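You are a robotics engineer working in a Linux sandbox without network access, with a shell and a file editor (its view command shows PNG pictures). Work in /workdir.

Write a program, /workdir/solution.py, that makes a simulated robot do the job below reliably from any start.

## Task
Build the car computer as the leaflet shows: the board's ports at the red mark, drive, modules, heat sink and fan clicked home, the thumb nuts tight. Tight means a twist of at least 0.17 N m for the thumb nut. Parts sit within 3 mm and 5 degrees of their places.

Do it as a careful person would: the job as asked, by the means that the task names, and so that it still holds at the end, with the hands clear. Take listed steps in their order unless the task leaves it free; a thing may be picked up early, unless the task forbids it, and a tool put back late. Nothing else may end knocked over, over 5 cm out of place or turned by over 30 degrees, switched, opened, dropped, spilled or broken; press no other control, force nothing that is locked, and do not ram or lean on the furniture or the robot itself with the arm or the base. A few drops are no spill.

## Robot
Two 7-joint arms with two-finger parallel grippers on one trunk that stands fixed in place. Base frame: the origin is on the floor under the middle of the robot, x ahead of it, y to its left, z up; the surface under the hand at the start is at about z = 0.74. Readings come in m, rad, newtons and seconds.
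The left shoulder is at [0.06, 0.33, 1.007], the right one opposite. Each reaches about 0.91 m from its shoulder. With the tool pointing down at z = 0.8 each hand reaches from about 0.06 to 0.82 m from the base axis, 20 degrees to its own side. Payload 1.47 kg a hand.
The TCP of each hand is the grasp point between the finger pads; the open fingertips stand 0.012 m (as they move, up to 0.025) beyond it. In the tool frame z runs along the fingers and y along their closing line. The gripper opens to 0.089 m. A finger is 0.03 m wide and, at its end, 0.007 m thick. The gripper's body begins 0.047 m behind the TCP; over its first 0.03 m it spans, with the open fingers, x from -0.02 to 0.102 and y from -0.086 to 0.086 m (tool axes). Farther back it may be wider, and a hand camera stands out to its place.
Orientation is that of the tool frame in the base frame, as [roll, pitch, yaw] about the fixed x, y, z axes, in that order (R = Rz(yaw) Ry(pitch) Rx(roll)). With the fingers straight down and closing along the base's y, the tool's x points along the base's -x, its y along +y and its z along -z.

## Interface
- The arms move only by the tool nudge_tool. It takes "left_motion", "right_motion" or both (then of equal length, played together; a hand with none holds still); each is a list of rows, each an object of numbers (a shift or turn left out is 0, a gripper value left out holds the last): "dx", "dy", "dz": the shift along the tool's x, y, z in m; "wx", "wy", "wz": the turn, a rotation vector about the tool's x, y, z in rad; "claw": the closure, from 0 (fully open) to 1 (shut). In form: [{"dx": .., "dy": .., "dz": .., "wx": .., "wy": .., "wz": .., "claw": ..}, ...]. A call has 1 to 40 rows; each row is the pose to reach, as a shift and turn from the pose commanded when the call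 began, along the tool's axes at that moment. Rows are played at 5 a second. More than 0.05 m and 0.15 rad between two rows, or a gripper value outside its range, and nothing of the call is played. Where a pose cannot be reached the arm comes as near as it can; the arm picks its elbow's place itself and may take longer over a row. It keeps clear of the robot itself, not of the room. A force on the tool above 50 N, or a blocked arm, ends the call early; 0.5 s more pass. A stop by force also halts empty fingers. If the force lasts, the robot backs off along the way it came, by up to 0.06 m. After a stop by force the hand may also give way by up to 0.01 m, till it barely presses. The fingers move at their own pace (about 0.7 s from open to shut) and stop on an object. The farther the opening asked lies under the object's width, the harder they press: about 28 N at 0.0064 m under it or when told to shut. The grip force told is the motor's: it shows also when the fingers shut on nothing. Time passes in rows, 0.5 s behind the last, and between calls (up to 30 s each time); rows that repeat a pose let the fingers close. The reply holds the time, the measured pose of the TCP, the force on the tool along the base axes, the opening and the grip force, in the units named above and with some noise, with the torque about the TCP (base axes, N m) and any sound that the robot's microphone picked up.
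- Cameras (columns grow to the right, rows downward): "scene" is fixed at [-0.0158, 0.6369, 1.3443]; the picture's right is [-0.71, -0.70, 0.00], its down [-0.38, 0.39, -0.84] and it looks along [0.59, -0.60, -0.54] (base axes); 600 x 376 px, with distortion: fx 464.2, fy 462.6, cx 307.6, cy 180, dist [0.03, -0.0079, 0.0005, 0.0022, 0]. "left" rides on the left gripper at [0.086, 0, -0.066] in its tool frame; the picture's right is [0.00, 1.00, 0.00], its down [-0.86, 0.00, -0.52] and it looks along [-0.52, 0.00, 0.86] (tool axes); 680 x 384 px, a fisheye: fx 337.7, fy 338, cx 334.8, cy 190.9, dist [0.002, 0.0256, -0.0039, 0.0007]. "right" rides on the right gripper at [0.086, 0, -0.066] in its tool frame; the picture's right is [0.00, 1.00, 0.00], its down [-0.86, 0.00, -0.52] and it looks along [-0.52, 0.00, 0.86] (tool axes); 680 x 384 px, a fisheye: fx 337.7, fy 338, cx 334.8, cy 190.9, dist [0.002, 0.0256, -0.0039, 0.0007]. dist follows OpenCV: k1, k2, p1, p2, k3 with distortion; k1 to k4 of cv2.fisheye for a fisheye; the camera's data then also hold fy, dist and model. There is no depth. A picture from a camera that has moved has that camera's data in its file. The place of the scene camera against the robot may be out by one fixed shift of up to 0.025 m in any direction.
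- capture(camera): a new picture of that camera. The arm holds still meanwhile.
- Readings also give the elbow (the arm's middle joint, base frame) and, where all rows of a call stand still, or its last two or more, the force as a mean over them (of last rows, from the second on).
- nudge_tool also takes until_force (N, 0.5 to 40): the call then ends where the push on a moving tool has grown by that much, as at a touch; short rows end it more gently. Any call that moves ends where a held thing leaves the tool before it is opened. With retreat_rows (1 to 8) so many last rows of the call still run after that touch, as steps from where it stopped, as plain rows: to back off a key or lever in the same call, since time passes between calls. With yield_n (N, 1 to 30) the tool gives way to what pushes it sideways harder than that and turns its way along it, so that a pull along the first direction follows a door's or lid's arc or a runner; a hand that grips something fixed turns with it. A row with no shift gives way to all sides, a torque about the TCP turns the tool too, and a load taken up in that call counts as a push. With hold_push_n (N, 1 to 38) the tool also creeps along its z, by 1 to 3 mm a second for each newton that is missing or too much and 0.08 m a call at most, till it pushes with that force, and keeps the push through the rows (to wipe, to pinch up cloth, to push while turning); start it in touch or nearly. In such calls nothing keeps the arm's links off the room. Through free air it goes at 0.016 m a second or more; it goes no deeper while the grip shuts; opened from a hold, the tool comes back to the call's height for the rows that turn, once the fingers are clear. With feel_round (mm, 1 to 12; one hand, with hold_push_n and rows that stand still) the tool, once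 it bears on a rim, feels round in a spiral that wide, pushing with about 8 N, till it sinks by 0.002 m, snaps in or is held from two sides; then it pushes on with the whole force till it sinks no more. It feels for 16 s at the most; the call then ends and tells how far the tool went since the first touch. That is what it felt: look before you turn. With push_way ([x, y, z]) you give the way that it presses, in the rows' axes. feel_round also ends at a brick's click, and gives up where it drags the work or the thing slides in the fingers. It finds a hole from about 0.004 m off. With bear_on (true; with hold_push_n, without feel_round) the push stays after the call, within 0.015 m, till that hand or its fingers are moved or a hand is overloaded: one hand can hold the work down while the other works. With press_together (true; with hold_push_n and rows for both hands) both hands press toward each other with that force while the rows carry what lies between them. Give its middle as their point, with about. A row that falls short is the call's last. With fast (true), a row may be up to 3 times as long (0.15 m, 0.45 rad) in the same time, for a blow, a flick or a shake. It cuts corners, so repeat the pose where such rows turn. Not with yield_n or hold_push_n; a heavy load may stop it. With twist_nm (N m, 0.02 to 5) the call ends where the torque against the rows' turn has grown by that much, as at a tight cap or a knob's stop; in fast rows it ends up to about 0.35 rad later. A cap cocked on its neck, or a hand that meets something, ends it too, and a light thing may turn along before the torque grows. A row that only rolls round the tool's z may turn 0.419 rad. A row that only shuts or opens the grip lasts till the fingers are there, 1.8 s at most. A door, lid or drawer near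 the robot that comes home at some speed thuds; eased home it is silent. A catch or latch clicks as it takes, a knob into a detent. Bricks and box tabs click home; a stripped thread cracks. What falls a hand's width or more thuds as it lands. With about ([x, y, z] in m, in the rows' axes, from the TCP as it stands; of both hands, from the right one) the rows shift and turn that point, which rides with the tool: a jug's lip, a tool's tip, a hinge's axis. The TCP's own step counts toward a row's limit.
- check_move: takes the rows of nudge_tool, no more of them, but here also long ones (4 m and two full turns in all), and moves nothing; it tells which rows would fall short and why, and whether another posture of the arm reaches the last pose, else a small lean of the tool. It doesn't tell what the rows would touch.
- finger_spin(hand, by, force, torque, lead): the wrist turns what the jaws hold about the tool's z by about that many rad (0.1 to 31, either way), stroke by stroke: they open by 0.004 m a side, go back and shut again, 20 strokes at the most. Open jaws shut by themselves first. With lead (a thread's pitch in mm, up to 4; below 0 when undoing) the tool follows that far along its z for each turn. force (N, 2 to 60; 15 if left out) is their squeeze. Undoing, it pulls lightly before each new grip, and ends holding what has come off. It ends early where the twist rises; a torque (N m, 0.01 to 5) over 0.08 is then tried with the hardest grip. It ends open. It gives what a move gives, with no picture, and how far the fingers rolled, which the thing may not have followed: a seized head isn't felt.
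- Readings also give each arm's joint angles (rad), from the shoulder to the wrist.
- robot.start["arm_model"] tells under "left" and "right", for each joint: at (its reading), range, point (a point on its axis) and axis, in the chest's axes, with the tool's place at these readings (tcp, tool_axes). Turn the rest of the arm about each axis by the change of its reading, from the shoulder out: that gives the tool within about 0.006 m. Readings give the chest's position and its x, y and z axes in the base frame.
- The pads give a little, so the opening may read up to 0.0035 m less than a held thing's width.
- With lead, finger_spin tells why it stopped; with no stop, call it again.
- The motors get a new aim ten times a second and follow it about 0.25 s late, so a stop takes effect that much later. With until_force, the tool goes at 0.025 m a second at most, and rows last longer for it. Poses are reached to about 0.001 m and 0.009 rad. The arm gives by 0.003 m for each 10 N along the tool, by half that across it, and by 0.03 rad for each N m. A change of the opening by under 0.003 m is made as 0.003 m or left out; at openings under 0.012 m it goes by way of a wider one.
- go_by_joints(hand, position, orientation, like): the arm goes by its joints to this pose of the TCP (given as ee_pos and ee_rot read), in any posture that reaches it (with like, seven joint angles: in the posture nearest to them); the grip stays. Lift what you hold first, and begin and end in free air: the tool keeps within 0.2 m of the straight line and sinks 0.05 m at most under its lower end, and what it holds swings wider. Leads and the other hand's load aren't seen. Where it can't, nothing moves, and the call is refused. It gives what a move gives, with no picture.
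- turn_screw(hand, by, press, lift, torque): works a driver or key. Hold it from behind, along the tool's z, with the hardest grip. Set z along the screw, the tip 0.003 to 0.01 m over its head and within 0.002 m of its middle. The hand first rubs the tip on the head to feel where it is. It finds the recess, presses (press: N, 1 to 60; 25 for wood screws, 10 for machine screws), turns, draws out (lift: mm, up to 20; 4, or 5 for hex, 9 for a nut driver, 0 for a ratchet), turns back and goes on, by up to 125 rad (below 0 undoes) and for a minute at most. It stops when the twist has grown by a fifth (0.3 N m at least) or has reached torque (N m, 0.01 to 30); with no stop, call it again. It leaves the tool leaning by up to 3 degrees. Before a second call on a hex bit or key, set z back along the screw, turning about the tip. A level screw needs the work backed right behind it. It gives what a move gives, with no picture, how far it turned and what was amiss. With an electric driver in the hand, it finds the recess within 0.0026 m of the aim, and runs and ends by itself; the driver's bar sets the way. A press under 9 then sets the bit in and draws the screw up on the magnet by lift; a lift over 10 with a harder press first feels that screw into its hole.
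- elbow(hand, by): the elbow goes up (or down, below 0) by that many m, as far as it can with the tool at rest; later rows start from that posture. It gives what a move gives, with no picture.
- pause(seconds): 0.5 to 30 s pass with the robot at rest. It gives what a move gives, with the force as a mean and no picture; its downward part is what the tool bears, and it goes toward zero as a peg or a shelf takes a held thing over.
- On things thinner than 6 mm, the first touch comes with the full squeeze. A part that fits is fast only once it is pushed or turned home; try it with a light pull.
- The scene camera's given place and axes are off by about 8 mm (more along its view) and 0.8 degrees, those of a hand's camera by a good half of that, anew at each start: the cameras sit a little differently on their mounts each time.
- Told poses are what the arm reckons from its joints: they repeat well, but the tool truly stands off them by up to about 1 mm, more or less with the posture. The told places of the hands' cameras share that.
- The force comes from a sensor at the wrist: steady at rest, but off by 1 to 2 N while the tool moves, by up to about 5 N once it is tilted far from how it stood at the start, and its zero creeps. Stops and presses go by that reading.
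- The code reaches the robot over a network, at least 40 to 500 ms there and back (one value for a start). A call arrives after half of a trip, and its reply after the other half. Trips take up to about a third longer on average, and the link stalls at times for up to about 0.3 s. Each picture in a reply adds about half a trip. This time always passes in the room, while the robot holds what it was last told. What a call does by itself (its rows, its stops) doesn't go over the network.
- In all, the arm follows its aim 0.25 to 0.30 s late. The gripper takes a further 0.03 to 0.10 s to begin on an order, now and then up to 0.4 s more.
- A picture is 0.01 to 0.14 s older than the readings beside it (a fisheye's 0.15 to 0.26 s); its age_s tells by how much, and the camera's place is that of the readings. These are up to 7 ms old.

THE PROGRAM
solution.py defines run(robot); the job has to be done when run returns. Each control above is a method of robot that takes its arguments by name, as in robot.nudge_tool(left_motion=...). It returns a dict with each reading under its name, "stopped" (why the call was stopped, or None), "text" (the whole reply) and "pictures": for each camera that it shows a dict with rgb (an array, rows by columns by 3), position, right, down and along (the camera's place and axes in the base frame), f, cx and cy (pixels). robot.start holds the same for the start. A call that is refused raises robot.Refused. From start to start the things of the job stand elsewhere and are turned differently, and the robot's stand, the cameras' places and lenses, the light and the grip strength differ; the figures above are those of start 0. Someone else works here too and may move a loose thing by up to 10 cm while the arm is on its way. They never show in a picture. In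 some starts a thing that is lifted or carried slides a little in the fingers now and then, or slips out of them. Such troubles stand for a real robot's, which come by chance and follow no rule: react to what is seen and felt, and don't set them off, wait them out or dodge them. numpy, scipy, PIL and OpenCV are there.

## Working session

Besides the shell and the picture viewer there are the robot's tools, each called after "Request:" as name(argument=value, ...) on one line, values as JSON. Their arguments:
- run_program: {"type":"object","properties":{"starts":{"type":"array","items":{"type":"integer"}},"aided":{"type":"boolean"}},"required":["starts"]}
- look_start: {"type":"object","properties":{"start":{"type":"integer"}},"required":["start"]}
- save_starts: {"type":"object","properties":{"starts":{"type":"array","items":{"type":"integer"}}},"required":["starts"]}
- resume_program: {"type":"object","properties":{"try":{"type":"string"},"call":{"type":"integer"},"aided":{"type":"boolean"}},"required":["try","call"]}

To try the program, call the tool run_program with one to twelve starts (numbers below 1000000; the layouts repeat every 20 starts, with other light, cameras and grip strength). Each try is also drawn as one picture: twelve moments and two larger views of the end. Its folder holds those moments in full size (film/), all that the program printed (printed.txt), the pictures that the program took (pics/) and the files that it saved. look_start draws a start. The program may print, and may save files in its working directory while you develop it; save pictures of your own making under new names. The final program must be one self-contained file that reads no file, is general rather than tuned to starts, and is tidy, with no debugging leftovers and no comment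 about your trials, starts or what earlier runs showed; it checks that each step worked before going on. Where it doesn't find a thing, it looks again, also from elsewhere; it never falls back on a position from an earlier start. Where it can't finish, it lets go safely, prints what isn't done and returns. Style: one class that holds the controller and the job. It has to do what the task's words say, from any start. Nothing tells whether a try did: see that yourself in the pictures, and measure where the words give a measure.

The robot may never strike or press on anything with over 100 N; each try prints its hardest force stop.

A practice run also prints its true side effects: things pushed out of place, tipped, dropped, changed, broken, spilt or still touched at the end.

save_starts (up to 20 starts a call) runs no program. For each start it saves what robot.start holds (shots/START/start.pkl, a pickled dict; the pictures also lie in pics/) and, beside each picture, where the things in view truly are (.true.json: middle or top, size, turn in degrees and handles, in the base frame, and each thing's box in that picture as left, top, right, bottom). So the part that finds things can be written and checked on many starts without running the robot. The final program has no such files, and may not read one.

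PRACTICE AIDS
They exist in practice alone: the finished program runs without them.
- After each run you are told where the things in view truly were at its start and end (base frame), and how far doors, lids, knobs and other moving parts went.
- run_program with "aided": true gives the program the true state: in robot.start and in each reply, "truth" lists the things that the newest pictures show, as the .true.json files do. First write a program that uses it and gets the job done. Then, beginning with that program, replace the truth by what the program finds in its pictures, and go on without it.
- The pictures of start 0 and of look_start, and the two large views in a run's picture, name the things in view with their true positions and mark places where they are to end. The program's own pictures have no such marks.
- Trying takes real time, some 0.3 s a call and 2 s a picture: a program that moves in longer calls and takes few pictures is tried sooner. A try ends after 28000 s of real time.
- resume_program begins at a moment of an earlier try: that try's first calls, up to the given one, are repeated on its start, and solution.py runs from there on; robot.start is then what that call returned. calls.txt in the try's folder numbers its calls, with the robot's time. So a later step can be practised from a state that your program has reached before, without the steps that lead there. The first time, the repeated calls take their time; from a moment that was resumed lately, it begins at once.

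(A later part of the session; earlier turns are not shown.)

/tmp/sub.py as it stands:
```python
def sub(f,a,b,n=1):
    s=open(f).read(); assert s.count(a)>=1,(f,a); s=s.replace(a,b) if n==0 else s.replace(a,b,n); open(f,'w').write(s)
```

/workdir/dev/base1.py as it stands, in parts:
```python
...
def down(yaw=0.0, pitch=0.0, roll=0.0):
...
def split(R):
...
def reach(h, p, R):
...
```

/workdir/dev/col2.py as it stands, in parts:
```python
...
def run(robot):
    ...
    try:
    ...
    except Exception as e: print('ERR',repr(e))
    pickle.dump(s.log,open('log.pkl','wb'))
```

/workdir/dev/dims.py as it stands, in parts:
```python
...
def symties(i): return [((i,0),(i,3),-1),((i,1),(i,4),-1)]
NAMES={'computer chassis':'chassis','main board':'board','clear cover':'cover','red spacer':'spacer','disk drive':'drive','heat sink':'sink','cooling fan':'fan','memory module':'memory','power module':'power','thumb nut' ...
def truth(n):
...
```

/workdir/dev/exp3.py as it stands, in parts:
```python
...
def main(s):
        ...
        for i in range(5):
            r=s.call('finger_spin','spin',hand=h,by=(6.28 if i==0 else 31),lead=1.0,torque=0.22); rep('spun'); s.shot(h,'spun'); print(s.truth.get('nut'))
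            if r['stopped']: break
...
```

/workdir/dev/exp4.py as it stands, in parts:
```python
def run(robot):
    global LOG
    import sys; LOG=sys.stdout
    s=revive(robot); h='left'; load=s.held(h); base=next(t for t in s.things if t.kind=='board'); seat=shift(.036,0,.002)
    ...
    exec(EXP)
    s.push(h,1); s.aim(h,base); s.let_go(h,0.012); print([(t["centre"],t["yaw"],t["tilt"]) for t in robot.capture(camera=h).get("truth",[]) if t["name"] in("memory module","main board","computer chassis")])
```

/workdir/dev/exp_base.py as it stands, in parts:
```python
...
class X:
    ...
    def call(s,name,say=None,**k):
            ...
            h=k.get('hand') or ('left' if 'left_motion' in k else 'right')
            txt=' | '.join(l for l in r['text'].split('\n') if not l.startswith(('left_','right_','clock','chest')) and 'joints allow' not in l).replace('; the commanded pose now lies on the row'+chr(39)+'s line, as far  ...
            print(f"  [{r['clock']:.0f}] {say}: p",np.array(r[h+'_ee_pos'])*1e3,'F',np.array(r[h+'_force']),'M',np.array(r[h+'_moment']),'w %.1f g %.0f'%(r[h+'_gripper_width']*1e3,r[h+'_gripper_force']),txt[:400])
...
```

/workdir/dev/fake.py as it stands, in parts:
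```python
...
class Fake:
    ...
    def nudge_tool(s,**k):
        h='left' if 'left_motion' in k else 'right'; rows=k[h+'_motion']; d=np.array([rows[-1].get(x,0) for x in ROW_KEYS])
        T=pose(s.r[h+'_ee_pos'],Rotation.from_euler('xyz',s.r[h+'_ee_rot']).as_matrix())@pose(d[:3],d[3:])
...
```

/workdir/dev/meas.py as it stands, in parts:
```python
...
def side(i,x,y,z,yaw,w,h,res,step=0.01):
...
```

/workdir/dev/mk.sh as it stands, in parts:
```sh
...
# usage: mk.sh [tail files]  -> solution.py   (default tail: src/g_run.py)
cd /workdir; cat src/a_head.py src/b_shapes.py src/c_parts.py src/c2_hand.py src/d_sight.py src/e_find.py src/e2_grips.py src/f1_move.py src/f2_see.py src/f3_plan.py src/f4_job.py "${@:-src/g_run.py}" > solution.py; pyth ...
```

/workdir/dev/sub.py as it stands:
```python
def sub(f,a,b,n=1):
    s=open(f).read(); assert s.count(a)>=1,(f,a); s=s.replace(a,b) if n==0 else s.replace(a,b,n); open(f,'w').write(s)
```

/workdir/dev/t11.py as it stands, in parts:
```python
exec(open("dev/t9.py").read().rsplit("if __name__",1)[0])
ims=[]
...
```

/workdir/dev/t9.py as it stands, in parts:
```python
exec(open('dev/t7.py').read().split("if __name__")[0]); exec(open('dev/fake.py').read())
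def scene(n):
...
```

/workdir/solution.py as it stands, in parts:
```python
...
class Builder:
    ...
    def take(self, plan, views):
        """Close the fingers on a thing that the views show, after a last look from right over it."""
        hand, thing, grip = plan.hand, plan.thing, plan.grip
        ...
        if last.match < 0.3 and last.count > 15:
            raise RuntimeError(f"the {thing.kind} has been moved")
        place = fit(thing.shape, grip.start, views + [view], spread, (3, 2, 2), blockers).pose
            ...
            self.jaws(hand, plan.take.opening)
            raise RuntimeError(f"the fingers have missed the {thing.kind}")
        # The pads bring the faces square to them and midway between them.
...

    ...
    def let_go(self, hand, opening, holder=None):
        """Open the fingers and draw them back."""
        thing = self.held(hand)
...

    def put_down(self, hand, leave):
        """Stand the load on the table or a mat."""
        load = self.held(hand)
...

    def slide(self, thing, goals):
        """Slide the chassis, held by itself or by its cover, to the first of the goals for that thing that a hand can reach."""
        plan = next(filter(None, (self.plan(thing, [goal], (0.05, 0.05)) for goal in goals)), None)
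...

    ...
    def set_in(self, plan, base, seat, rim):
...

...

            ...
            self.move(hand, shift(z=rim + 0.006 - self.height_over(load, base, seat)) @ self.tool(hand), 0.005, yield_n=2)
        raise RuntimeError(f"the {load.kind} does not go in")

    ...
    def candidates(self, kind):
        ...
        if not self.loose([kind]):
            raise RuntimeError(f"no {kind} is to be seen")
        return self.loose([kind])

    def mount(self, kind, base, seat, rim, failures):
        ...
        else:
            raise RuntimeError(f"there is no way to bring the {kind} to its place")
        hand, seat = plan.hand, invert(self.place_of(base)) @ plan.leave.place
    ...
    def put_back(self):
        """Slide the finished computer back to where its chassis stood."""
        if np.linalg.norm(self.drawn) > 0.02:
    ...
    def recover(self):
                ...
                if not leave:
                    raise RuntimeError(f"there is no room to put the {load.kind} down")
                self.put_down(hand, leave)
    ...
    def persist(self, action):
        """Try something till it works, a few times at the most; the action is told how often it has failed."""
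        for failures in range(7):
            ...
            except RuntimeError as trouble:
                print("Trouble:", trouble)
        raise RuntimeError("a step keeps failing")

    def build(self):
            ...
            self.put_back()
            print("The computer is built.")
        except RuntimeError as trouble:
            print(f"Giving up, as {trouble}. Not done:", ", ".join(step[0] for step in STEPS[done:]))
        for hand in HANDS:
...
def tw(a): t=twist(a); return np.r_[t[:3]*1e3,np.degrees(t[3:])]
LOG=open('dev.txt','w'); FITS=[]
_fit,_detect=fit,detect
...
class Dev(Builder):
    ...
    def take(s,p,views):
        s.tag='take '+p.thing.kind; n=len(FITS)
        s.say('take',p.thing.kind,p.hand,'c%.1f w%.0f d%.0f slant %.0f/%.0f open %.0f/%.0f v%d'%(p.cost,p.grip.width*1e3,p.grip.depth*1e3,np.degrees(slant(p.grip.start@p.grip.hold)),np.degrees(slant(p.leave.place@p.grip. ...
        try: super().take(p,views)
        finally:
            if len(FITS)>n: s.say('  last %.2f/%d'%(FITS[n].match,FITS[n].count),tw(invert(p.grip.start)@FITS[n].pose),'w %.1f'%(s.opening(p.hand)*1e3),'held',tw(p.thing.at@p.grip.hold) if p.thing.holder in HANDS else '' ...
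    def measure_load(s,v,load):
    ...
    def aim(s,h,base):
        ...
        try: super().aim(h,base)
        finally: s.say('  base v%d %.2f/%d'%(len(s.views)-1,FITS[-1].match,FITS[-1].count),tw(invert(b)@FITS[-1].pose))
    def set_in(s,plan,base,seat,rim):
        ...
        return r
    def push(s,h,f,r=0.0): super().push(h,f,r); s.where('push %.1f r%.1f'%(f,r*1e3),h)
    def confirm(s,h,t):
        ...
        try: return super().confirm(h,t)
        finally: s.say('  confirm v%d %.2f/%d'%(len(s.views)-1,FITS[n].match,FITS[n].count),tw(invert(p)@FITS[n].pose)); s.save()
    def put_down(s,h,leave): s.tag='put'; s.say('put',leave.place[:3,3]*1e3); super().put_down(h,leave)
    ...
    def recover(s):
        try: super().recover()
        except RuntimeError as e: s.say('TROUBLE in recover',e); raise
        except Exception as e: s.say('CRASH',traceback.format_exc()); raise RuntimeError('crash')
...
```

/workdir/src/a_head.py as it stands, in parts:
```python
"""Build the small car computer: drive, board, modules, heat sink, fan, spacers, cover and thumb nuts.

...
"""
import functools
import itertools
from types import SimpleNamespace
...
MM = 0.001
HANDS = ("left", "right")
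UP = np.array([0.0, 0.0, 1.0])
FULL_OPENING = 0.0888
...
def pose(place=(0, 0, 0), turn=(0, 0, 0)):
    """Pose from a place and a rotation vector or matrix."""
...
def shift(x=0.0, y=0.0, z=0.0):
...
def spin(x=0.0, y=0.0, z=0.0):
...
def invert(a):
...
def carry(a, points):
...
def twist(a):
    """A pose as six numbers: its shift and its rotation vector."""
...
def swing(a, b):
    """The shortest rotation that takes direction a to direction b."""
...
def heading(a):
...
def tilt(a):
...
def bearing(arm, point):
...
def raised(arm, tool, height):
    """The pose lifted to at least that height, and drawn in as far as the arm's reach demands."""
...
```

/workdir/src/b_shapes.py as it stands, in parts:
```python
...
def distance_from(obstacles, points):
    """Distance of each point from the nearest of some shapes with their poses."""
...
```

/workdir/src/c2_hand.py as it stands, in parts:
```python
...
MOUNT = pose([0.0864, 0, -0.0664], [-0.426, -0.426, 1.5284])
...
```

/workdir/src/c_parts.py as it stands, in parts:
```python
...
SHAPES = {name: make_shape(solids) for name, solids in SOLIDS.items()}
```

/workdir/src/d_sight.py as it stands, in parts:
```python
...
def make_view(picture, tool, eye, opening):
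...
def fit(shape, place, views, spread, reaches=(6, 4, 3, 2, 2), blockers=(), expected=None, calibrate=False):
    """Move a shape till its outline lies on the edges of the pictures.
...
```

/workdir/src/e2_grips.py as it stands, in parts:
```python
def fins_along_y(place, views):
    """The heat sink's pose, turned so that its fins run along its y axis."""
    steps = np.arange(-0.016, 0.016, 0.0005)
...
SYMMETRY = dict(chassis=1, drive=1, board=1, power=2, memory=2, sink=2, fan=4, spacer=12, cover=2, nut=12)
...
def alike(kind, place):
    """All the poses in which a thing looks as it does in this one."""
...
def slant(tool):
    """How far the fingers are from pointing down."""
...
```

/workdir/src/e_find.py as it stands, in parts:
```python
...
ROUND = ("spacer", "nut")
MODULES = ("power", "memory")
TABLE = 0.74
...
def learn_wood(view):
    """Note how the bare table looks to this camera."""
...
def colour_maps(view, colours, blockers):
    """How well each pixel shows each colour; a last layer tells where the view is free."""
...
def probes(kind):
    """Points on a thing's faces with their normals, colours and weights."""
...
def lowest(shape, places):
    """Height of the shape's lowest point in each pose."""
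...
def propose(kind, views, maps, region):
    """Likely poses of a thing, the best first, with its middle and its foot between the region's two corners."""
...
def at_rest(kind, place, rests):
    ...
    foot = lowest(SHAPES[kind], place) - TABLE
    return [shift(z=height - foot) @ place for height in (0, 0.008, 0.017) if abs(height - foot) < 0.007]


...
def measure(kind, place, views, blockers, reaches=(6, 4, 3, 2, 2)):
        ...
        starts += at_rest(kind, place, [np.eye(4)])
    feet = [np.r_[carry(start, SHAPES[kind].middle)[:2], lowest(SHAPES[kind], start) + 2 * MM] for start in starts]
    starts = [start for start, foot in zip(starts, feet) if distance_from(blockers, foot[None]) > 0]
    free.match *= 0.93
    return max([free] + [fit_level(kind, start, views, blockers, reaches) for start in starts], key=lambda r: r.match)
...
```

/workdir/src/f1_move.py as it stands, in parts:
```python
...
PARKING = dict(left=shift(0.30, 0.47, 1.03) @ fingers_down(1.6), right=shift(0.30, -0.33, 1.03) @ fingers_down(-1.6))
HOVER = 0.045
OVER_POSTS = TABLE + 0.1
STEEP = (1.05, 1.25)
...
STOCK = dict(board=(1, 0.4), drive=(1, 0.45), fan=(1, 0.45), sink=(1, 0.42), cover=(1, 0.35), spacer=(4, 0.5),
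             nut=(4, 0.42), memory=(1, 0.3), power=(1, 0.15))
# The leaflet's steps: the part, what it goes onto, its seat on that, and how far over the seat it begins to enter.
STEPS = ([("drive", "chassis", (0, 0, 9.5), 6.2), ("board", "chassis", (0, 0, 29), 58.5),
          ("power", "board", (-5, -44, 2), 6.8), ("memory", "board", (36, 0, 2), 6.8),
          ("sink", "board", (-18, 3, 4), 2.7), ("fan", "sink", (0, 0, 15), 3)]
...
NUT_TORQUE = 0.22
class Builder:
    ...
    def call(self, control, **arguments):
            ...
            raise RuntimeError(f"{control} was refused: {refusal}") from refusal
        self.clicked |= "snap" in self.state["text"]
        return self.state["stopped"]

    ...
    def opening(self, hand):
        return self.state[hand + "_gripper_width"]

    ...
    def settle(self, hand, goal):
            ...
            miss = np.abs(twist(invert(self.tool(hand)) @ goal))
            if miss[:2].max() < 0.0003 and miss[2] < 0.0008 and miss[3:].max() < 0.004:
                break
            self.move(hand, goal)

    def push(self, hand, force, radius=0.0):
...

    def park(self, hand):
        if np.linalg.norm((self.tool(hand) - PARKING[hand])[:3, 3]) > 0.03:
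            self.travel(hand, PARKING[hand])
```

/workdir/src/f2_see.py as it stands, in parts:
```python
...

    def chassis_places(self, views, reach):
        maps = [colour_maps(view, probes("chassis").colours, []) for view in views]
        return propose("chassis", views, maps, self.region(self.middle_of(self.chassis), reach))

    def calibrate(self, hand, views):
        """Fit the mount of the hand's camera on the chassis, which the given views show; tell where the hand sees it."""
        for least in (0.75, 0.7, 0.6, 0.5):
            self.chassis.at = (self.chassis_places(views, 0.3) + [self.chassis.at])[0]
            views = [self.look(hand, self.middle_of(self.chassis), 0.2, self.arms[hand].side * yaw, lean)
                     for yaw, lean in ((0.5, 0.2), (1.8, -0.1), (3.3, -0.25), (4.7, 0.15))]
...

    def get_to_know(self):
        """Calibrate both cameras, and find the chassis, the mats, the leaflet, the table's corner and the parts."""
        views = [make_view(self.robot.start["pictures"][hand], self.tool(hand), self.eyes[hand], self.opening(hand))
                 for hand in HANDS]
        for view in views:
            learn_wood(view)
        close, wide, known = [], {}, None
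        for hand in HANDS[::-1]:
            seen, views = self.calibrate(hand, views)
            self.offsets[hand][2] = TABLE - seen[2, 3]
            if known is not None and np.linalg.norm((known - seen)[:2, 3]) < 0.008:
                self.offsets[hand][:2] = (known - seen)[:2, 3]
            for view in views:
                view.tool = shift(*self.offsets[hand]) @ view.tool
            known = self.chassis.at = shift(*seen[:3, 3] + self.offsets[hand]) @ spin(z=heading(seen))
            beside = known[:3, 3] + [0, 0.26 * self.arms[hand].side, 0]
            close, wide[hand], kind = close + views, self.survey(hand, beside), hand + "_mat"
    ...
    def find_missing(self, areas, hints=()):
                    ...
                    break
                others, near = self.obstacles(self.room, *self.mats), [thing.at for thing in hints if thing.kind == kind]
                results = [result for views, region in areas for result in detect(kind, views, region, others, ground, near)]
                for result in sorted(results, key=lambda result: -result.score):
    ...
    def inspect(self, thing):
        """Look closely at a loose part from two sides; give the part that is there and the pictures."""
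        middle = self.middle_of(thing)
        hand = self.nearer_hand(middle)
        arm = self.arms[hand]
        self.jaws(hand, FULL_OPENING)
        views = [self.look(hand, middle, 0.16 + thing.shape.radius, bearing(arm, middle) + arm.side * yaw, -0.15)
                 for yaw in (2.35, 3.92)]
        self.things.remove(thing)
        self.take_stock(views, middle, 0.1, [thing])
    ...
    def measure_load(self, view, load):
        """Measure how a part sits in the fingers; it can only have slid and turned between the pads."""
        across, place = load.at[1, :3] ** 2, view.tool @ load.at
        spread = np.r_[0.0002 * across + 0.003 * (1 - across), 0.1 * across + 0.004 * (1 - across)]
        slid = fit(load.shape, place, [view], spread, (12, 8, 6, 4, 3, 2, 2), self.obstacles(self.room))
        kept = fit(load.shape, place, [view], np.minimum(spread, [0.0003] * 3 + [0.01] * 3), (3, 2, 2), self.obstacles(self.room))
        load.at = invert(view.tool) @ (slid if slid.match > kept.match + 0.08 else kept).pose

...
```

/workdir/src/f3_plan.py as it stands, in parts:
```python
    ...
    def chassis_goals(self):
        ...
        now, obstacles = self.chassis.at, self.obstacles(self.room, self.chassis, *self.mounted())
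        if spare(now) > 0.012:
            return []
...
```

```bash
cd /workdir && mkdir -p old && cp -r src old/src_ctx5 && python3 - <<'E'
exec(open('dev/sub.py').read())
f='src/e_find.py'
sub(f,'''    return [shift(z=height - foot) @ place for height in (0, 0.008, 0.017) if abs(height - foot) < 0.007]
''','''    return [shift(z=height - foot) @ place for height in (0, 0.008, 0.017) if abs(height - foot) < 0.0115]


def is_borne(kind, place, ground):
    """Whether a thing in this pose stands on something, and not in it."""
    points = carry(place, SHAPES[kind].points)
    above, below = (distance_from(ground, points + height * UP) < 0 for height in (0.003, -0.002))
    return above.mean() < 0.05 and (below.any() or points[:, 2].min() < TABLE + 0.002)
''')
sub(f,'''    feet = [np.r_[carry(start, SHAPES[kind].middle)[:2], lowest(SHAPES[kind], start) + 2 * MM] for start in starts]
    starts = [start for start, foot in zip(starts, feet) if distance_from(blockers, foot[None]) > 0]
''','''    starts = [start for start in starts if is_borne(kind, start, blockers)]
''')
f='src/a_head.py'
sub(f,'import functools\n','import contextlib\nimport functools\n')
f='src/f1_move.py'
sub(f,'power=(1, 0.15))','power=(1, 0.3))\n# Where on their mat the modules\' holders are.\nHOLDERS = dict(memory=[shift(0.075, -0.075, 0.008) @ spin(z=np.pi / 2)], power=[shift(-0.002, -0.08, 0.008) @ spin(z=np.pi / 2)])')
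sub(f,'''        self.clicked |= "snap" in self.state["text"]
''','''        heard = self.state["text"].partition("heard:")[2].partition("\\n")[0]
        if "snap" in heard or "pop" in heard:
            self.clicked = heard.rfind("snap") > heard.rfind("pop")
''')
sub(f,'''            if miss[:2].max() < 0.0003 and miss[2] < 0.0008 and miss[3:].max() < 0.004:
                break
            self.move(hand, goal)
''','''            there = miss[:2].max() < 0.0003 and miss[2] < 0.0008 and miss[3:].max() < 0.004
            if there or self.move(hand, goal, until_force=6):
                break

    def touch_down(self, hand, depth):
        """Go down gently till the load bears, by that depth at the most."""
        self.move(hand, shift(z=-depth) @ self.tool(hand), 0.003, until_force=3.5, yield_n=2)
''')
f='src/f2_see.py'
sub(f,'''    def chassis_places(self, views, reach):
        maps = [colour_maps(view, probes("chassis").colours, []) for view in views]
        return propose("chassis", views, maps, self.region(self.middle_of(self.chassis), reach))
''','''    def chassis_places(self, views, reach):
        """Likely poses of the chassis near its last one, by its own colours and by those of the board on it."""
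        places = []
        for thing in [self.chassis] + [thing for thing in self.mounted() if thing.kind == "board"]:
            maps = [colour_maps(view, probes(thing.kind).colours, []) for view in views]
            region = self.region(self.middle_of(self.chassis), reach) + (self.place_of(thing)[2, 3] - TABLE) * UP
            places += [on_table(place) for place in propose(thing.kind, views, maps, region)]
        return places
''')
sub('src/e_find.py','''def is_borne(''','''def on_table(place):
    return shift(*place[:2, 3], TABLE) @ spin(z=heading(place))


def is_borne(''')
sub(f,'''    def get_to_know(self):
        """Calibrate both cameras, and find the chassis, the mats, the leaflet, the table's corner and the parts."""
        views = [make_view(self.robot.start["pictures"][hand], self.tool(hand), self.eyes[hand], self.opening(hand))
                 for hand in HANDS]
        for view in views:
            learn_wood(view)
        close, wide, known = [], {}, None
''','''    def get_to_know(self):
        """Calibrate both cameras, and find the chassis, the mats, the leaflet, the table's corner and the parts."""
        self.things, self.mats = [self.room, self.chassis], []
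        views = [self.shoot(hand) for hand in HANDS]
        for hand, view in zip(HANDS, views):
            learn_wood(view)
            self.call("elbow", hand=hand, by=0.1)
        for hand in HANDS:
            self.park(hand)
        close, wide, known = [], {}, None
''')
sub(f,'''            self.offsets[hand][2] = TABLE - seen[2, 3]
            if known is not None and np.linalg.norm((known - seen)[:2, 3]) < 0.008:
                self.offsets[hand][:2] = (known - seen)[:2, 3]
            for view in views:
                view.tool = shift(*self.offsets[hand]) @ view.tool
            known = self.chassis.at = shift(*seen[:3, 3] + self.offsets[hand]) @ spin(z=heading(seen))
''','''            if known is None or np.linalg.norm((known - seen)[:2, 3]) > 0.008:
                known = on_table(seen)
            self.offsets[hand] += (known - seen)[:3, 3]
            for view in views:
                view.tool = shift(*(known - seen)[:3, 3]) @ view.tool
            self.chassis.at = known
''')
sub(f,'''                others, near = self.obstacles(self.room, *self.mats), [thing.at for thing in hints if thing.kind == kind]
''','''                others = self.obstacles(self.room, *self.mats)
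                near = ([thing.at for thing in hints if thing.kind == kind]
                        + [self.mats[-1].at @ holder for holder in HOLDERS.get(kind, [])])
''')
sub(f,'''        arm = self.arms[hand]
        self.jaws(hand, FULL_OPENING)
        views = [self.look(hand, middle, 0.16 + thing.shape.radius, bearing(arm, middle) + arm.side * yaw, -0.15)
                 for yaw in (2.35, 3.92)]
''','''        aside = bearing(self.arms[hand], middle) + np.pi / 2
        diagonal = aside + (heading(thing.at) - aside) % (np.pi / 2) - np.pi / 4
        self.jaws(hand, FULL_OPENING)
        views = [self.look(hand, middle, 0.15 + thing.shape.radius, yaw, 0.1) for yaw in (diagonal, diagonal + np.pi)]
''')
sub(f,'''Look closely at a loose part from two sides;''','''Look closely at a loose part across two opposite corners;''')
sub(f,'''        across, place = load.at[1, :3] ** 2, view.tool @ load.at
        spread = np.r_[0.0002 * across + 0.003 * (1 - across), 0.1 * across + 0.004 * (1 - across)]
        slid = fit(load.shape, place, [view], spread, (12, 8, 6, 4, 3, 2, 2), self.obstacles(self.room))
        kept = fit(load.shape, place, [view], np.minimum(spread, [0.0003] * 3 + [0.01] * 3), (3, 2, 2), self.obstacles(self.room))
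        load.at''','''        across, place, blockers = load.at[1, :3] ** 2, view.tool @ load.at, self.obstacles(self.room)
        loose = np.r_[0.0002 * across + 0.003 * (1 - across), 0.1 * across + 0.004 * (1 - across)]
        firm = np.minimum(loose, [0.0003] * 3 + [0.01] * 3)
        if load.kind in MODULES and load.grip.width < 0.011:
            # Seen edge-on, a module's length can't be told from its height.
            loose = np.maximum(firm, np.r_[0.003 * place[2, :3] ** 2, 0, 0, 0])
        kept = fit(load.shape, place, [view], firm, (3, 2, 2), blockers)
        slid = max((fit(load.shape, shift(z=-drop * MM) @ place, [view], loose, (10, 6, 4, 3, 2, 2), blockers)
                    for drop in (0, 5, 10, 15)), key=lambda result: result.match)
        load.at''')
f='src/f3_plan.py'
sub(f,'if spare(now) > 0.012:','if spare(now) > (0.003 if self.mounted() else 0.012):')
E
cat > src/f4_job.py <<'E'
    # ------------------------------------------------------------ handling

    def take(self, plan, views):
        """Close the fingers on a thing that the views show, after a last look from right over it."""
        hand, thing, grip = plan.hand, plan.thing, plan.grip
        self.travel(hand, shift(z=0.02) @ grip.start @ grip.hold @ shift(z=-HOVER))
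        self.jaws(hand, plan.take.opening)
        self.approach(hand, grip.start @ grip.hold @ shift(z=-HOVER))
        view, blockers, spread = self.shoot(hand), self.obstacles(thing, self.room), [0.001] * 3 + [0.01] * 3
        last = fit(thing.shape, grip.start, [view], spread, (4, 3, 2), blockers)
        if last.match < 0.35 and last.count > 15:
            raise RuntimeError(f"the {thing.kind} has been moved")
        place = fit(thing.shape, grip.start, views + [view], spread, (3, 2, 2), blockers).pose
        self.settle(hand, place @ grip.hold @ shift(z=-HOVER))
        self.approach(hand, place @ grip.hold)
        self.jaws(hand, 0)
        if abs(self.opening(hand) - grip.width + 0.0005) > min(0.003, grip.width / 2):
            self.jaws(hand, plan.take.opening)
            raise RuntimeError(f"the fingers have missed the {thing.kind}")
        # The pads bring the faces square to them and midway between them.
        at = invert(self.tool(hand)) @ place
        middle, across = carry(at, grip.middle), at[:3, :3] @ grip.hold[:3, 1]
        thing.at = shift(*middle * [1, 0, 1]) @ swing(across, np.array([0, 1.0, 0])) @ shift(*-middle) @ at
        thing.holder, thing.grip = hand, grip

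    def pick_up(self, plan, views):
        self.take(plan, views)
        stopped = self.move(plan.hand, shift(z=0.03) @ self.tool(plan.hand), 0.01, until_force=15)
        if stopped:
            raise RuntimeError(stopped)

    def let_go(self, hand, opening):
        """Open the fingers and draw them back."""
        thing = self.held(hand)
        self.put(thing, self.place_of(thing), None)
        self.jaws(hand, opening)
        self.move(hand, self.tool(hand) @ shift(z=-HOVER), 0.015)

    def put_down(self, hand, leave):
        """Stand the load on the table or a mat."""
        load = self.held(hand)
        self.travel(hand, shift(z=0.03) @ leave.place @ invert(load.at))
        self.measure_load(self.shoot(hand), load)
        if not self.move(hand, shift(z=0.005) @ leave.place @ invert(load.at), 0.005, until_force=6):
            self.touch_down(hand, 0.012)
        self.let_go(hand, leave.opening)
        load.at = leave.place

    def put_aside(self, hand):
        """Leave the load where it was taken, or else at a free place."""
        load = self.held(hand)
        leave = (self.stance(hand, load, load.grip, [load.grip.start])
                 or self.stance(hand, load, load.grip, self.free_places(load, np.eye(4), hand)))
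        if not leave:
            raise RuntimeError(f"there is no room to put the {load.kind} down")
        self.put_down(hand, leave)

    def slide(self, thing, goals):
        """Slide the chassis, held by itself or by its cover, to the first of the goals for that thing that a hand can reach."""
        plan = next(filter(None, (self.plan(thing, [goal], (0.05, 0.05)) for goal in goals)), None)
        if plan:
            way = (plan.leave.place - thing.at)[:3, 3] * [1, 1, 0]
            self.take(plan, [])
            try:
                self.move(plan.hand, shift(*way) @ self.tool(plan.hand), 0.005)
            finally:
                self.let_go(plan.hand, plan.leave.opening)
            self.drawn += way
        return plan

    def off_seat(self, thing, base, seat):
        """Where a part is, counted from its seat."""
        return (invert(self.place_of(base) @ seat) @ self.place_of(thing))[:3, 3]

    def feed(self, hand, base, seat, enough):
        """Lower the load onto its posts, circling where it catches, till it is low enough; tell how high it has stayed."""
        load, circles = self.held(hand), 0
        height = self.off_seat(load, base, seat)[2]
        while height > enough:
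            self.touch_down(hand, height + 0.002)
            before, height = height, self.off_seat(load, base, seat)[2]
            circles = 1 if height < before - 0.008 else circles + 1
            if height < enough or circles > 3:
                break
            self.push(hand, 2.5, 0.0007 * circles)
            height = self.off_seat(load, base, seat)[2]
        return height

    def press_home(self, hand, base, seat, feel):
        """Press the load till it clicks, after feeling for its seat if asked, and ease off; tell whether it has clicked."""
        load = self.held(hand)
        if not self.clicked:
            self.touch_down(hand, self.off_seat(load, base, seat)[2] + 0.004)
        if feel and not self.clicked:
            self.play(hand, [{}] * 3, hold_push_n=26, feel_round=2, push_way=(-UP @ self.tool(hand)[:3, :3]).tolist())
        if not self.clicked and np.hypot(*self.off_seat(load, base, seat)[:2]) < 0.003:
            self.push(hand, 30)
        self.push(hand, 1)
        return self.clicked

    def set_in(self, hand, base, seat, rim):
        """Bring the load over its seat and make it go in; where it won't, try a little to each side."""
        load, entered = self.held(hand), rim - min(0.006, rim / 6)

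        def over(height):
            return self.place_of(base) @ seat @ shift(z=height) @ invert(load.at)

        self.travel(hand, over(OVER_POSTS - (self.place_of(base) @ seat)[2, 3]))
        self.clicked = False
        for attempt, aside in enumerate(np.array([(0, 0), (0, 0), (2, 0), (-2, 0), (0, 2), (0, -2)]) * MM):
            self.aim(hand, base)
            if not self.move(hand, over(rim + 0.006), 0.01, until_force=6):
                self.aim(hand, base)
                self.settle(hand, over(rim + 0.0025) @ shift(*aside))
            if self.off_seat(load, base, seat)[2] > rim + 0.02:
                raise RuntimeError(f"something is in the {load.kind}'s way")
            if load.kind in CLICKING:
                if self.press_home(hand, base, seat, attempt > 0 or load.kind in MODULES):
                    return
            elif self.feed(hand, base, seat, entered if load.kind == "nut" else 0.002) < entered:
                return
            rise = max(rim - self.off_seat(load, base, seat)[2], 0) + 0.008
            self.move(hand, shift(z=rise) @ self.tool(hand), 0.005, yield_n=2)
        raise RuntimeError(f"the {load.kind} does not go in")

    def tighten(self, hand):
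        """Spin the nut down and leave it; tell whether it has become tight."""
        nut = self.held(hand)
        self.push(hand, 3)
        self.put(nut, self.place_of(nut), None)
        spins = (self.call("finger_spin", hand=hand, by=31, lead=1.0, torque=NUT_TORQUE) for _ in range(4))
        stopped = next(filter(None, spins), "")
        self.move(hand, shift(z=HOVER) @ self.tool(hand), 0.015)
        return "torque" in stopped

    def is_down(self, hand, thing, base, seat):
        """Look whether a part that the hand has left on the posts has come down to its seat."""
        view, home = self.shoot(hand), self.place_of(base) @ seat
        blockers = [(other.shape, self.place_of(other)) for other in self.mounted() if other.kind != "cover"]
        heights = np.arange(0, max(self.off_seat(thing, base, seat)[2], 0) + 0.006, 0.004)
        result = max((fit(thing.shape, home @ shift(z=height), [view], [0.0005, 0.0005, 0.004, 0.02, 0.02, 0.02], (5, 3, 2, 2), blockers)
                      for height in heights), key=lambda result: result.match)
        if result.match < 0.35:
            raise RuntimeError(f"the {thing.kind} has not stayed on its post")
        thing.at = result.pose
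        return self.off_seat(thing, base, seat)[2] < 0.0035

    # ------------------------------------------------------------ the job

    def candidates(self, kind):
        """The loose parts of a kind, those near the chassis first; the table is searched if none is known."""
        for thing in [*self.mats, self.chassis][::1 if kind in ("spacer", "cover", "nut") else -1]:
            if not self.loose([kind]):
                self.look_round(self.middle_of(thing))
        if not self.loose([kind]):
            raise RuntimeError(f"no {kind} is to be seen")
        return sorted(self.loose([kind]), key=lambda thing: np.linalg.norm((thing.at - self.chassis.at)[:2, 3]))

    def fetch(self, kind, base, seat, failures):
        """Get a part into a hand that can set it in, after standing it up or handing it over if need be; give the plan."""
        slants = 0.5, 0.05 if kind == "nut" else 0.45
        for hand in filter(self.held, HANDS):
            load = self.held(hand)
            ends = [goal for goal in alike(kind, self.place_of(base) @ seat) if slant(goal @ load.grip.hold) < slants[1]]
            leave = failures % 3 and self.stance(hand, load, load.grip, ends)
            if leave:
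                return SimpleNamespace(hand=hand, thing=load, grip=load.grip, leave=leave)
            self.put_aside(hand)
        if self.slide(self.chassis, self.chassis_goals()):
            self.look_round(self.middle_of(self.chassis))
        things = self.candidates(kind)
        goals = alike(kind, self.place_of(base) @ seat)
        things = things[failures // 2 % len(things):] + things[:failures // 2 % len(things)]
        thing = next((thing for thing in things if len(things) == 1 or self.plan(thing, goals, slants)), things[0])
        for _ in range(4):
            thing, views = self.inspect(thing)
            plan = self.plan(thing, goals, slants) or kind == "memory" and self.plan(thing, goals, STEEP)
            if plan:
                self.pick_up(plan, views)
                return plan
            relay = self.plan_relay(thing, self.best_reach(goals[0][:3, 3])[1])
            if not relay:
                break
            self.pick_up(relay, views)
            self.put_down(relay.hand, relay.leave)
        raise RuntimeError(f"there is no way to bring the {kind} to its place")

    def mount(self, kind, base, seat, rim, failures):
        """Build a part in; one that hangs on its post is taken again and helped down."""
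        plan = self.fetch(kind, base, seat, failures)
        hand, thing, seat = plan.hand, plan.thing, invert(self.place_of(base)) @ plan.leave.place
        self.set_in(hand, base, seat, rim)
        for again in range(4):
            if again:
                plan.grip.start, plan.take = thing.at, plan.leave
                self.take(plan, [])
                self.feed(hand, base, seat, 0.002)
            if kind == "nut":
                home = self.tighten(hand) & self.is_down(hand, thing, base, seat)
            else:
                self.let_go(hand, plan.leave.opening)
                home = kind in CLICKING or self.is_down(hand, thing, base, seat)
            if home:
                thing.holder, thing.at = base, seat
                return
        raise RuntimeError(f"the {kind} does not go home")

    def put_back(self):
        """Slide the finished computer back to where its chassis stood."""
        if np.linalg.norm(self.drawn) > 0.02:
            cover = next(thing for thing in self.things if thing.kind == "cover")
            seat = cover.at
            self.put(cover, self.place_of(cover), None)
            try:
                self.slide(cover, [shift(*-part * self.drawn) @ cover.at for part in (1, 0.8, 0.6)])
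            finally:
                self.chassis.at = on_table(cover.at @ invert(seat))
                cover.holder, cover.at = self.chassis, seat

    def recover(self):
        """Get the hands up after a step has failed, and see how things lie there now."""
        busy = [(hand, self.tool(hand)[:3, 3]) for hand in HANDS if not self.is_parked(hand)]
        for hand, _ in busy:
            load = self.held(hand)
            if load and self.opening(hand) < load.grip.width / 2:
                self.things.remove(load)
            self.move(hand, raised(self.arms[hand], self.tool(hand), TABLE + 0.16), 0.015, until_force=15)
        for _, where in busy if len(self.mats) == 2 else ():
            self.look_round(where)

    def persist(self, action):
        """Try something till it works, a few times at the most; the action is told how often it has failed."""
        for failures in range(8):
            try:
                if failures:
                    self.recover()
                return action(failures)
            except RuntimeError as trouble:
                print("Trouble:", trouble)
        raise RuntimeError("a step keeps failing")

    def stand_down(self, hand):
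        """Empty a hand, if need be right where it is, and take it out of the way."""
        with contextlib.suppress(RuntimeError):
            if self.held(hand):
                self.put_aside(hand)
        with contextlib.suppress(RuntimeError):
            if self.held(hand):
                self.touch_down(hand, self.tool(hand)[2, 3] - TABLE)
                self.let_go(hand, self.opening(hand) + 0.008)
        with contextlib.suppress(RuntimeError):
            self.park(hand)

    def build(self):
        left = [step[0] for step in STEPS] + ["putting the chassis back"]
        try:
            self.persist(lambda _: self.get_to_know())
            for kind, onto, seat, rim in STEPS:
                base = next(thing for thing in self.things if thing.kind == onto)
                self.persist(functools.partial(self.mount, kind, base, shift(*np.array(seat) * MM), rim * MM))
                left.pop(0)
            self.persist(lambda _: self.put_back())
            print("The computer is built.")
        except RuntimeError as trouble:
            print(f"Giving up, as {trouble}. Not done:", ", ".join(left))
        for hand in sorted(HANDS, key=self.is_parked):
            self.stand_down(hand)
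E
python3 - <<'E'
exec(open('/workdir/dev/sub.py').read())
sub('/workdir/src/f1_move.py','''    def park(self, hand):
        if np.linalg.norm((self.tool(hand) - PARKING[hand])[:3, 3]) > 0.03:
''','''    def is_parked(self, hand):
        return np.linalg.norm((self.tool(hand) - PARKING[hand])[:3, 3]) < 0.03

    def park(self, hand):
        if not self.is_parked(hand):
''')
E
grep -n "heard" -r runs/011_start25/dev.txt | head -3; ls runs/011_start25 runs/011_start25/film | head -40; grep -rn "heard" runs/009_start5/printed.txt runs/007_start5/printed.txt | head -5 | cut -c1-250
```

```text
23:[ 139]     ! 84 nudge_tool heard: snap
62:[ 300]     ! 198 nudge_tool heard: snap
122:[ 450]     ! 286 nudge_tool heard: pop
runs/011_start25:
calls.txt
dev.txt
film
film.png
log.pkl
pics
printed.txt
solution.py

runs/011_start25/film:
00_0s.png
01_24s.png
02_49s.png
03_92s.png
04_118s.png
05_149s.png
06_185s.png
07_234s.png
08_292s.png
09_368s.png
10_469s.png
11_575s.png
runs/007_start5/printed.txt:27:  [61] push: p [532.3  74.4 772.3] F [-7.1  5.1 19.8] M [ 0.25  0.32 -0.02] w 53.9 g 28 left joints allow a turn about the tool's z of: [2.443, -5.061] | heard: snap
runs/007_start5/printed.txt:145:  [304] push: p [524.5  55.5 803.8] F [-4.3  3.  15.5] M [0.14 0.24 0.01] w 46.1 g 28 left joints allow a turn about the tool's z of: [0.873, -6.283] | heard: snap
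```

```bash
cd /workdir && python3 - <<'E'
exec(open('dev/sub.py').read())
sub('src/f4_job.py','''                self.slide(cover, [shift(*-part * self.drawn) @ cover.at for part in (1, 0.8, 0.6)])
''','''                if not self.slide(cover, [shift(*-part * self.drawn) @ cover.at for part in (1, 0.8, 0.6)]):
                    raise RuntimeError("there is no way to slide the chassis back")
''')
E
cat > dev/log.py <<'E'

import pickle,traceback,time,copy
np.set_printoptions(precision=1,suppress=True,linewidth=200)
def tw(a): t=twist(a); return np.r_[t[:3]*1e3,np.degrees(t[3:])]
LOG=open('dev.txt','w'); FITS=[]; CAP=2700; TRIES=5
NAMES={'computer chassis':'chassis','main board':'board','clear cover':'cover','red spacer':'spacer','disk drive':'drive','heat sink':'sink','cooling fan':'fan','memory module':'memory','power module':'power','thumb nut':'nut'}
_fit,_detect=fit,detect
def fit(*a,**k):
    r=_fit(*a,**k); FITS.append(r); return r
class Spy:
    def __init__(s,r): s.r=r; s.truth=r.start.get('truth') or []; s.n=0
    def __getattr__(s,k): return getattr(s.r,k)
    def capture(s,**k):
        x=s.r.capture(**k); s.truth=x.get('truth') or []; return x
class TimeUp(Exception): pass
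class Dev(Builder):
    views=[]; tag='survey'; ncall=0; marks=[]; cur=None; feeding=False
    def say(s,*a): print('[%4.0f]'%s.state['clock'],*a,file=LOG,flush=True)
    def true(s,kind,near):
        T=[t for t in s.robot.truth if NAMES.get(t['name'])==kind]
        return min(T,key=lambda t:np.linalg.norm(t['centre']-near)) if T else None
    def vs(s,t,P=None):
        P=s.place_of(t) if P is None else P; c=carry(P,t.shape.middle); T=s.true(t.kind,c)
        if not T: return ''
        m=360/SYMMETRY[t.kind]; y='' if t.kind in ROUND else ' y%.0f'%((np.degrees(heading(P))-T['yaw']+m/2)%m-m/2)
        return '<%s%s t%.0f/%d>'%(((c-T['centre'])*1e3).round().astype(int)[:2 if t.kind=='chassis' else 3],y,np.degrees(tilt(P)),T.get('tilt',0))
    def call(s,control,**k):
        if s.state['clock']>CAP and s.tag!='end': raise TimeUp()
        s.ncall+=1; r=super().call(control,**k); t=s.state['text']
        extra=' | '.join(l for l in t.split('\n') if not l.startswith(('left_','right_','clock','chest','truth')) and 'joints allow' not in l and 'as much as was asked' not in l)
        if extra: s.say('    !',s.ncall,control,extra[:330])
        return r
    def shoot(s,h):
        v=super().shoot(h); s.ncall+=1; v.index=len(s.views)
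        s.views.append(dict(hand=h,tool=v.tool,opening=v.opening,tag=s.tag,mount=v.eye.mount,wood=list(v.eye.wood),call=s.ncall,clock=s.state['clock'],truth=s.robot.truth,things=[(t.kind,s.place_of(t),t.holder if t.holder in HANDS else t.holder and t.holder.kind) for t in s.things])); return v
    def save(s): pickle.dump(dict(views=s.views,marks=s.marks,eyes=s.eyes,offsets=s.offsets),open('log.pkl','wb'))
    def calibrate(s,h,v):
        r=super().calibrate(h,v); s.say('calib',h,'%.2f'%FITS[-1].match,r[0][:3,3]*1e3,tw(invert(MOUNT)@s.eyes[h].mount)); return r
    def find_missing(s,areas,hints=()):
        global detect
        seen={}
        def detect(kind,*a):
            R=_detect(kind,*a); seen.setdefault(kind,[]).extend(R); return R
        old=list(s.things)
        try: super().find_missing(areas,hints)
        finally: detect=_detect
        for k,R in seen.items():
            new=[t for t in s.things if t.kind==k and t not in old]
            s.say('  find',k,' '.join('%.2f(%.2f)%s%s'%(r.score,r.match,(carry(r.pose,SHAPES[k].middle)*1e3).round().astype(int),s.vs(t) or ' t%.0f'%np.degrees(tilt(r.pose))) for r in R for t in new if r.pose is t.at),'| rest',[round(float(r.score),2) for r in sorted(R,key=lambda r:-r.score) if all(np.linalg.norm(carry(r.pose,t.shape.middle)-s.middle_of(t))>0.015 for t in new)][:2])
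    def take_stock(s,views,middle,reach,hints=()):
        old=list(s.things); super().take_stock(views,middle,reach,hints)
        gone=[t.kind for t in old if t not in s.things]
        if gone: s.say('  GONE',gone)
    def inspect(s,t): s.tag='inspect '+t.kind; s.say('inspect',t.kind,'v',len(s.views)); return super().inspect(t)
    def look_round(s,p): s.tag='survey'; s.say('look_round',p*1e3,'v',len(s.views)); super().look_round(p); s.say('  chassis',s.chassis.at[:3,3]*1e3,np.degrees(heading(s.chassis.at)).round(1),s.vs(s.chassis))
    def take(s,p,views):
        s.tag='take '+p.thing.kind; n=len(FITS)
        s.say('take',p.thing.kind,p.hand,'c%.1f w%.0f d%.0f slant %.0f/%.0f open %.0f/%.0f v%d'%(getattr(p,'cost',0),p.grip.width*1e3,p.grip.depth*1e3,np.degrees(slant(p.grip.start@p.grip.hold)),np.degrees(slant(p.leave.place@p.grip.hold)),p.take.opening*1e3,p.leave.opening*1e3,len(s.views)))
        try: super().take(p,views)
        finally:
            if len(FITS)>n: s.say('  last %.2f/%d'%(FITS[n].match,FITS[n].count),tw(invert(p.grip.start)@FITS[n].pose),s.vs(p.thing,FITS[-1].pose),'w %.1f'%(s.opening(p.hand)*1e3))
    def measure_load(s,v,load):
        n=len(FITS); a=load.at; super().measure_load(v,load); R=FITS[n:]; b=max(R[1:],key=lambda r:r.match)
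        s.say('  load %.2f/%.2f/%d'%(R[0].match,b.match,b.count),'SLID' if b.match>R[0].match+0.08 else '',tw(invert(v.tool)@b.pose@invert(a)@pose(a[:3,3]))-np.r_[a[:3,3]*1e3,0,0,0],s.vs(load))
    def aim(s,h,base):
        s.tag='aim '+s.held(h).kind; b=s.place_of(base)
        try: super().aim(h,base)
        finally: s.say('  base v%d %.2f/%d'%(len(s.views)-1,FITS[-1].match,FITS[-1].count),tw(invert(b)@FITS[-1].pose)[[0,1,2,5]],s.vs(base))
    def set_in(s,h,base,seat,rim):
        s.cur=(s.held(h),base,seat); super().set_in(h,base,seat,rim)
    def where(s,tag,h):
        if not s.cur or not s.cur[0].holder==h: return
        t,b,seat=s.cur; e=tw(invert(s.place_of(b)@seat)@s.place_of(t)); s.marks.append((tag,t.kind,len(s.views)-1,s.tool(h),e))
        s.say('   ',tag,e[:3],'F',np.array(s.state[h+'_force']),'M',(np.array(s.state[h+'_moment'])*100).round().astype(int))
    def touch_down(s,h,d): super().touch_down(h,d); s.where('down',h)
    def play(s,h,rows,**k):
        r=super().play(h,rows,**k)
        if 'feel_round' in k: s.where('feel',h)
        return r
    def push(s,h,f,r=0.0): super().push(h,f,r); s.where('push %.1f r%.1f'%(f,r*1e3),h)
    def is_down(s,h,t,base,seat):
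        s.tag='confirm '+t.kind; n=len(FITS)
        try: return super().is_down(h,t,base,seat)
        finally:
            b=max(FITS[n:],key=lambda r:r.match); s.say('  confirm v%d %.2f/%d'%(len(s.views)-1,b.match,b.count),tw(invert(s.place_of(base)@seat)@b.pose),s.vs(t,b.pose),'seat',s.vs(t,s.place_of(base)@seat))
    def put_down(s,h,leave): s.tag='put'; s.cur=None; s.say('put',leave.place[:3,3]*1e3,'t%.0f'%np.degrees(tilt(leave.place))); super().put_down(h,leave)
    def slide(s,t,goals):
        r=super().slide(t,goals)
        if goals: s.say('SLIDE',t.kind,bool(r),s.drawn*1e3)
        return r
    def guard(s,what,f,*a):
        try: return f(*a)
        except RuntimeError as e: s.say('TROUBLE',what,e); raise
        except TimeUp: raise
        except Exception as e: s.say('CRASH',traceback.format_exc()); raise RuntimeError('crash')
        finally: s.save()
    def mount(s,kind,base,seat,rim,f):
        s.say('=====',kind,'try',f,'call',s.ncall); s.guard('',super().mount,kind,base,seat,rim,f)
    def recover(s): s.guard('in recover',super().recover)
    def get_to_know(s): s.guard('at start',super().get_to_know)
    def put_back(s):
        if not (SKIP_BACK and abs(s.first[0]-SKIP_BACK)<0.004): s.guard('put_back',super().put_back)
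    def persist(s,action):
        for failures in range(TRIES):
            try:
                if failures: s.recover()
                r=action(failures)
                if not hasattr(s,'first'): s.first=s.chassis.at[:3,3].copy()
                return r
            except RuntimeError: pass
        kind=getattr(action,'args',['?'])[0]; s.say('SKIP',kind)
        if kind in('?','board','cover'): raise RuntimeError('skip')
        for h in sorted(HANDS,key=s.is_parked): s.stand_down(h)
SKIP_BACK=None
def run(robot):
    s=Dev(Spy(robot))
    try: s.build()
    except TimeUp: s.say('TIME UP')
    finally: s.say('END'); s.save()
E
cat > dev/smoke.py <<'E'
exec(open('dev/t9.py').read().rsplit("if __name__",1)[0])
n=int(sys.argv[1]); s0=scene(n)
exec(open('dev/log.py').read().replace("open('dev.txt','w')","sys.stdout").replace("'log.pkl'","'/tmp/log.pkl'"))
def _fit(shape,place,*a,**k): return SimpleNamespace(pose=place,match=0.8,count=100)
def _detect(kind,views,region,others,ground,hints=()): return [SimpleNamespace(pose=h,match=.8,score=.8) for h in hints[:1]]
def fins_along_y(p,v): return p
class F2(Fake):
    def set(s,h,T,q): super().set(h,T,q); s.r['text']=''; s.r['clock']+=1; return s.r
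    def nudge_tool(s,**k):
        import io,contextlib
        with contextlib.redirect_stdout(io.StringIO()): super().nudge_tool(**k)
        h='left' if 'left_motion' in k else 'right'
        if k[h+'_motion'][0].get('claw')==1: s.r[h+'_gripper_width']=W[0]
        if k.get('hold_push_n',0)>20: s.r['text']='heard: snap'
        return s.r
    def go_by_joints(s,hand,position,orientation,like): return s.set(hand,pose(position,Rotation.from_euler('xyz',orientation).as_matrix()),like)
    def finger_spin(s,**k): s.r=dict(s.r,stopped='the torque'); return s.r
    def elbow(s,**k): return s.r
W=[0]
class S(Dev):
    def take(s,p,v): W[0]=p.grip.width; super().take(p,v)
    def get_to_know(s):
        s.things,s.mats,s.room,s.chassis=s0.things,s0.mats,s0.room,s0.chassis
        for h in HANDS: s.eyes[h].wood=[np.array([5,.23,-.35])]; s.park(h)
    def chassis_places(s,*a): return []
S(Spy(F2(n%20))).build()
E
rm -f /tmp/scene*.pkl; export OMP_NUM_THREADS=1; (python3 dev/t9.py 20,21,22,23,24,26 > /tmp/a.txt 2>&1 & python3 dev/t9.py 27,28,30,32,34 > /tmp/b.txt 2>&1; wait); cat /tmp/a.txt /tmp/b.txt | tr -s ' ' | sed -E 's/\| (spa|nut|dri|fan) \[ ?-?[01] -?[01] -?[01]\] y-?[01]? t(0\/0|90\/90) ?//g'
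```

```text
20 23s 15 boa [0 0 1] y0 t0/0 | sin [-1 -1 -1] y1 t2/0 | cov [0 0 1] y-0 t0/0 | spa [ 0 -2 1] y t0/0 | mem [ 0 -1 0] y-0 t3/0 | pow [ 0 -1 1] y0 t0/0
21 26s 15 boa [ 1 0 -1] y-0 t0/0 | sin [ 0 0 -1] y-1 t5/0 | cov [ 1 1 -4] y0 t0/0 | nut [ 1 -1 2] y t46/44 | mem [1 1 0] y0 t0/0 | pow [1 0 1] y0 t0/0
22 23s 15 boa [0 0 0] y-0 t11/11 | sin [-1 0 -1] y1 t0/0 | cov [1 1 0] y0 t7/7 | nut [ 1 -2 1] y t0/0 | mem [0 1 1] y-1 t5/0 | pow [0 1 1] y-0 t0/0
23 25s 15 boa [-1 0 0] y1 t18/17 | sin [-2 0 -1] y0 t4/0 | cov [0 1 0] y1 t7/7 | mem [0 0 0] y-0 t0/0 | pow [-1 0 1] y-0 t90/91
24 24s 15 boa [-1 0 1] y-0 t10/10 | sin [-1 -1 0] y-1 t2/0 | cov [-1 1 0] y1 t7/7 | spa [-1 0 1] y t91/90 | nut [-1 -2 1] y t0/0 | mem [0 0 0] y0 t0/0 | pow [0 0 1] y-0 t0/0
26 24s 15 boa [ 1 -1 0] y-0 t0/0 | sin [0 0 0] y0 t0/0 | cov [ 0 0 -3] y0 t1/0 | nut [1 0 1] y t46/47 | nut [2 1 3] y t46/0 | mem [1 0 0] y-0 t0/0 | pow [1 0 3] y-0 t2/0
27 25s 15 boa [-1 0 1] y0 t10/10 | sin [-1 0 -1] y0 t5/0 | cov [ 1 1 -5] y1 t0/0 | spa [0 0 2] y t85/90 | mem [-1 1 3] y-0 t5/0 | pow [0 0 1] y0 t0/0
28 27s 14 boa [-1 0 -1] y0 t0/0 | sin [ 0 -1 0] y-0 t0/0 | cov [ 0 0 -3] y0 t1/0 | mem [0 0 0] y1 t0/0 | pow [0 0 1] y-0 t0/0
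30 26s 15 boa [1 1 1] y-0 t15/14 | sin [ 0 -1 -1] y0 t0/0 | cov [0 0 1] y-0 t6/7 | spa [ 1 -1 3] y t84/90 | nut [1 0 1] y t46/47 | nut [1 0 2] y t44/43 | mem [0 2 2] y-0 t4/0 | pow [1 1 1] y0 t0/0
32 25s 15 boa [2 2 0] y-0 t0/0 | dri [2 1 0] y0 t0/0 | fan [2 1 0] y0 t0/0 | sin [ 2 1 -1] y-0 t0/0 | cov [ 4 0 -3] y0 t1/0 | spa [ 3 -1 1] y t0/0 | spa [ 2 -1 1] y t0/0 | spa [ 2 -1 1] y t0/0 | spa [ 2 -1 1] y t0/0 | nut [ 3 -1 1] y t0/0 | nut [ 2 -1 1] y t0/0 | nut [ 2 -1 1] y t0/0 | nut [ 2 -1 1] y t0/0 | mem [ 2 1 -1] y0 t0/0 | pow [2 2 1] y-0 t0/0
34 26s 15 boa [-1 1 -1] y-0 t0/0 | sin [-1 0 0] y0 t0/0 | cov [ 0 1 -3] y0 t0/0 | spa [ 0 -1 1] y t87/90 | nut [ 1 -1 3] y t45/43 | mem [-1 2 1] y0 t0/0 | pow [0 0 1] y0 t90/91
```

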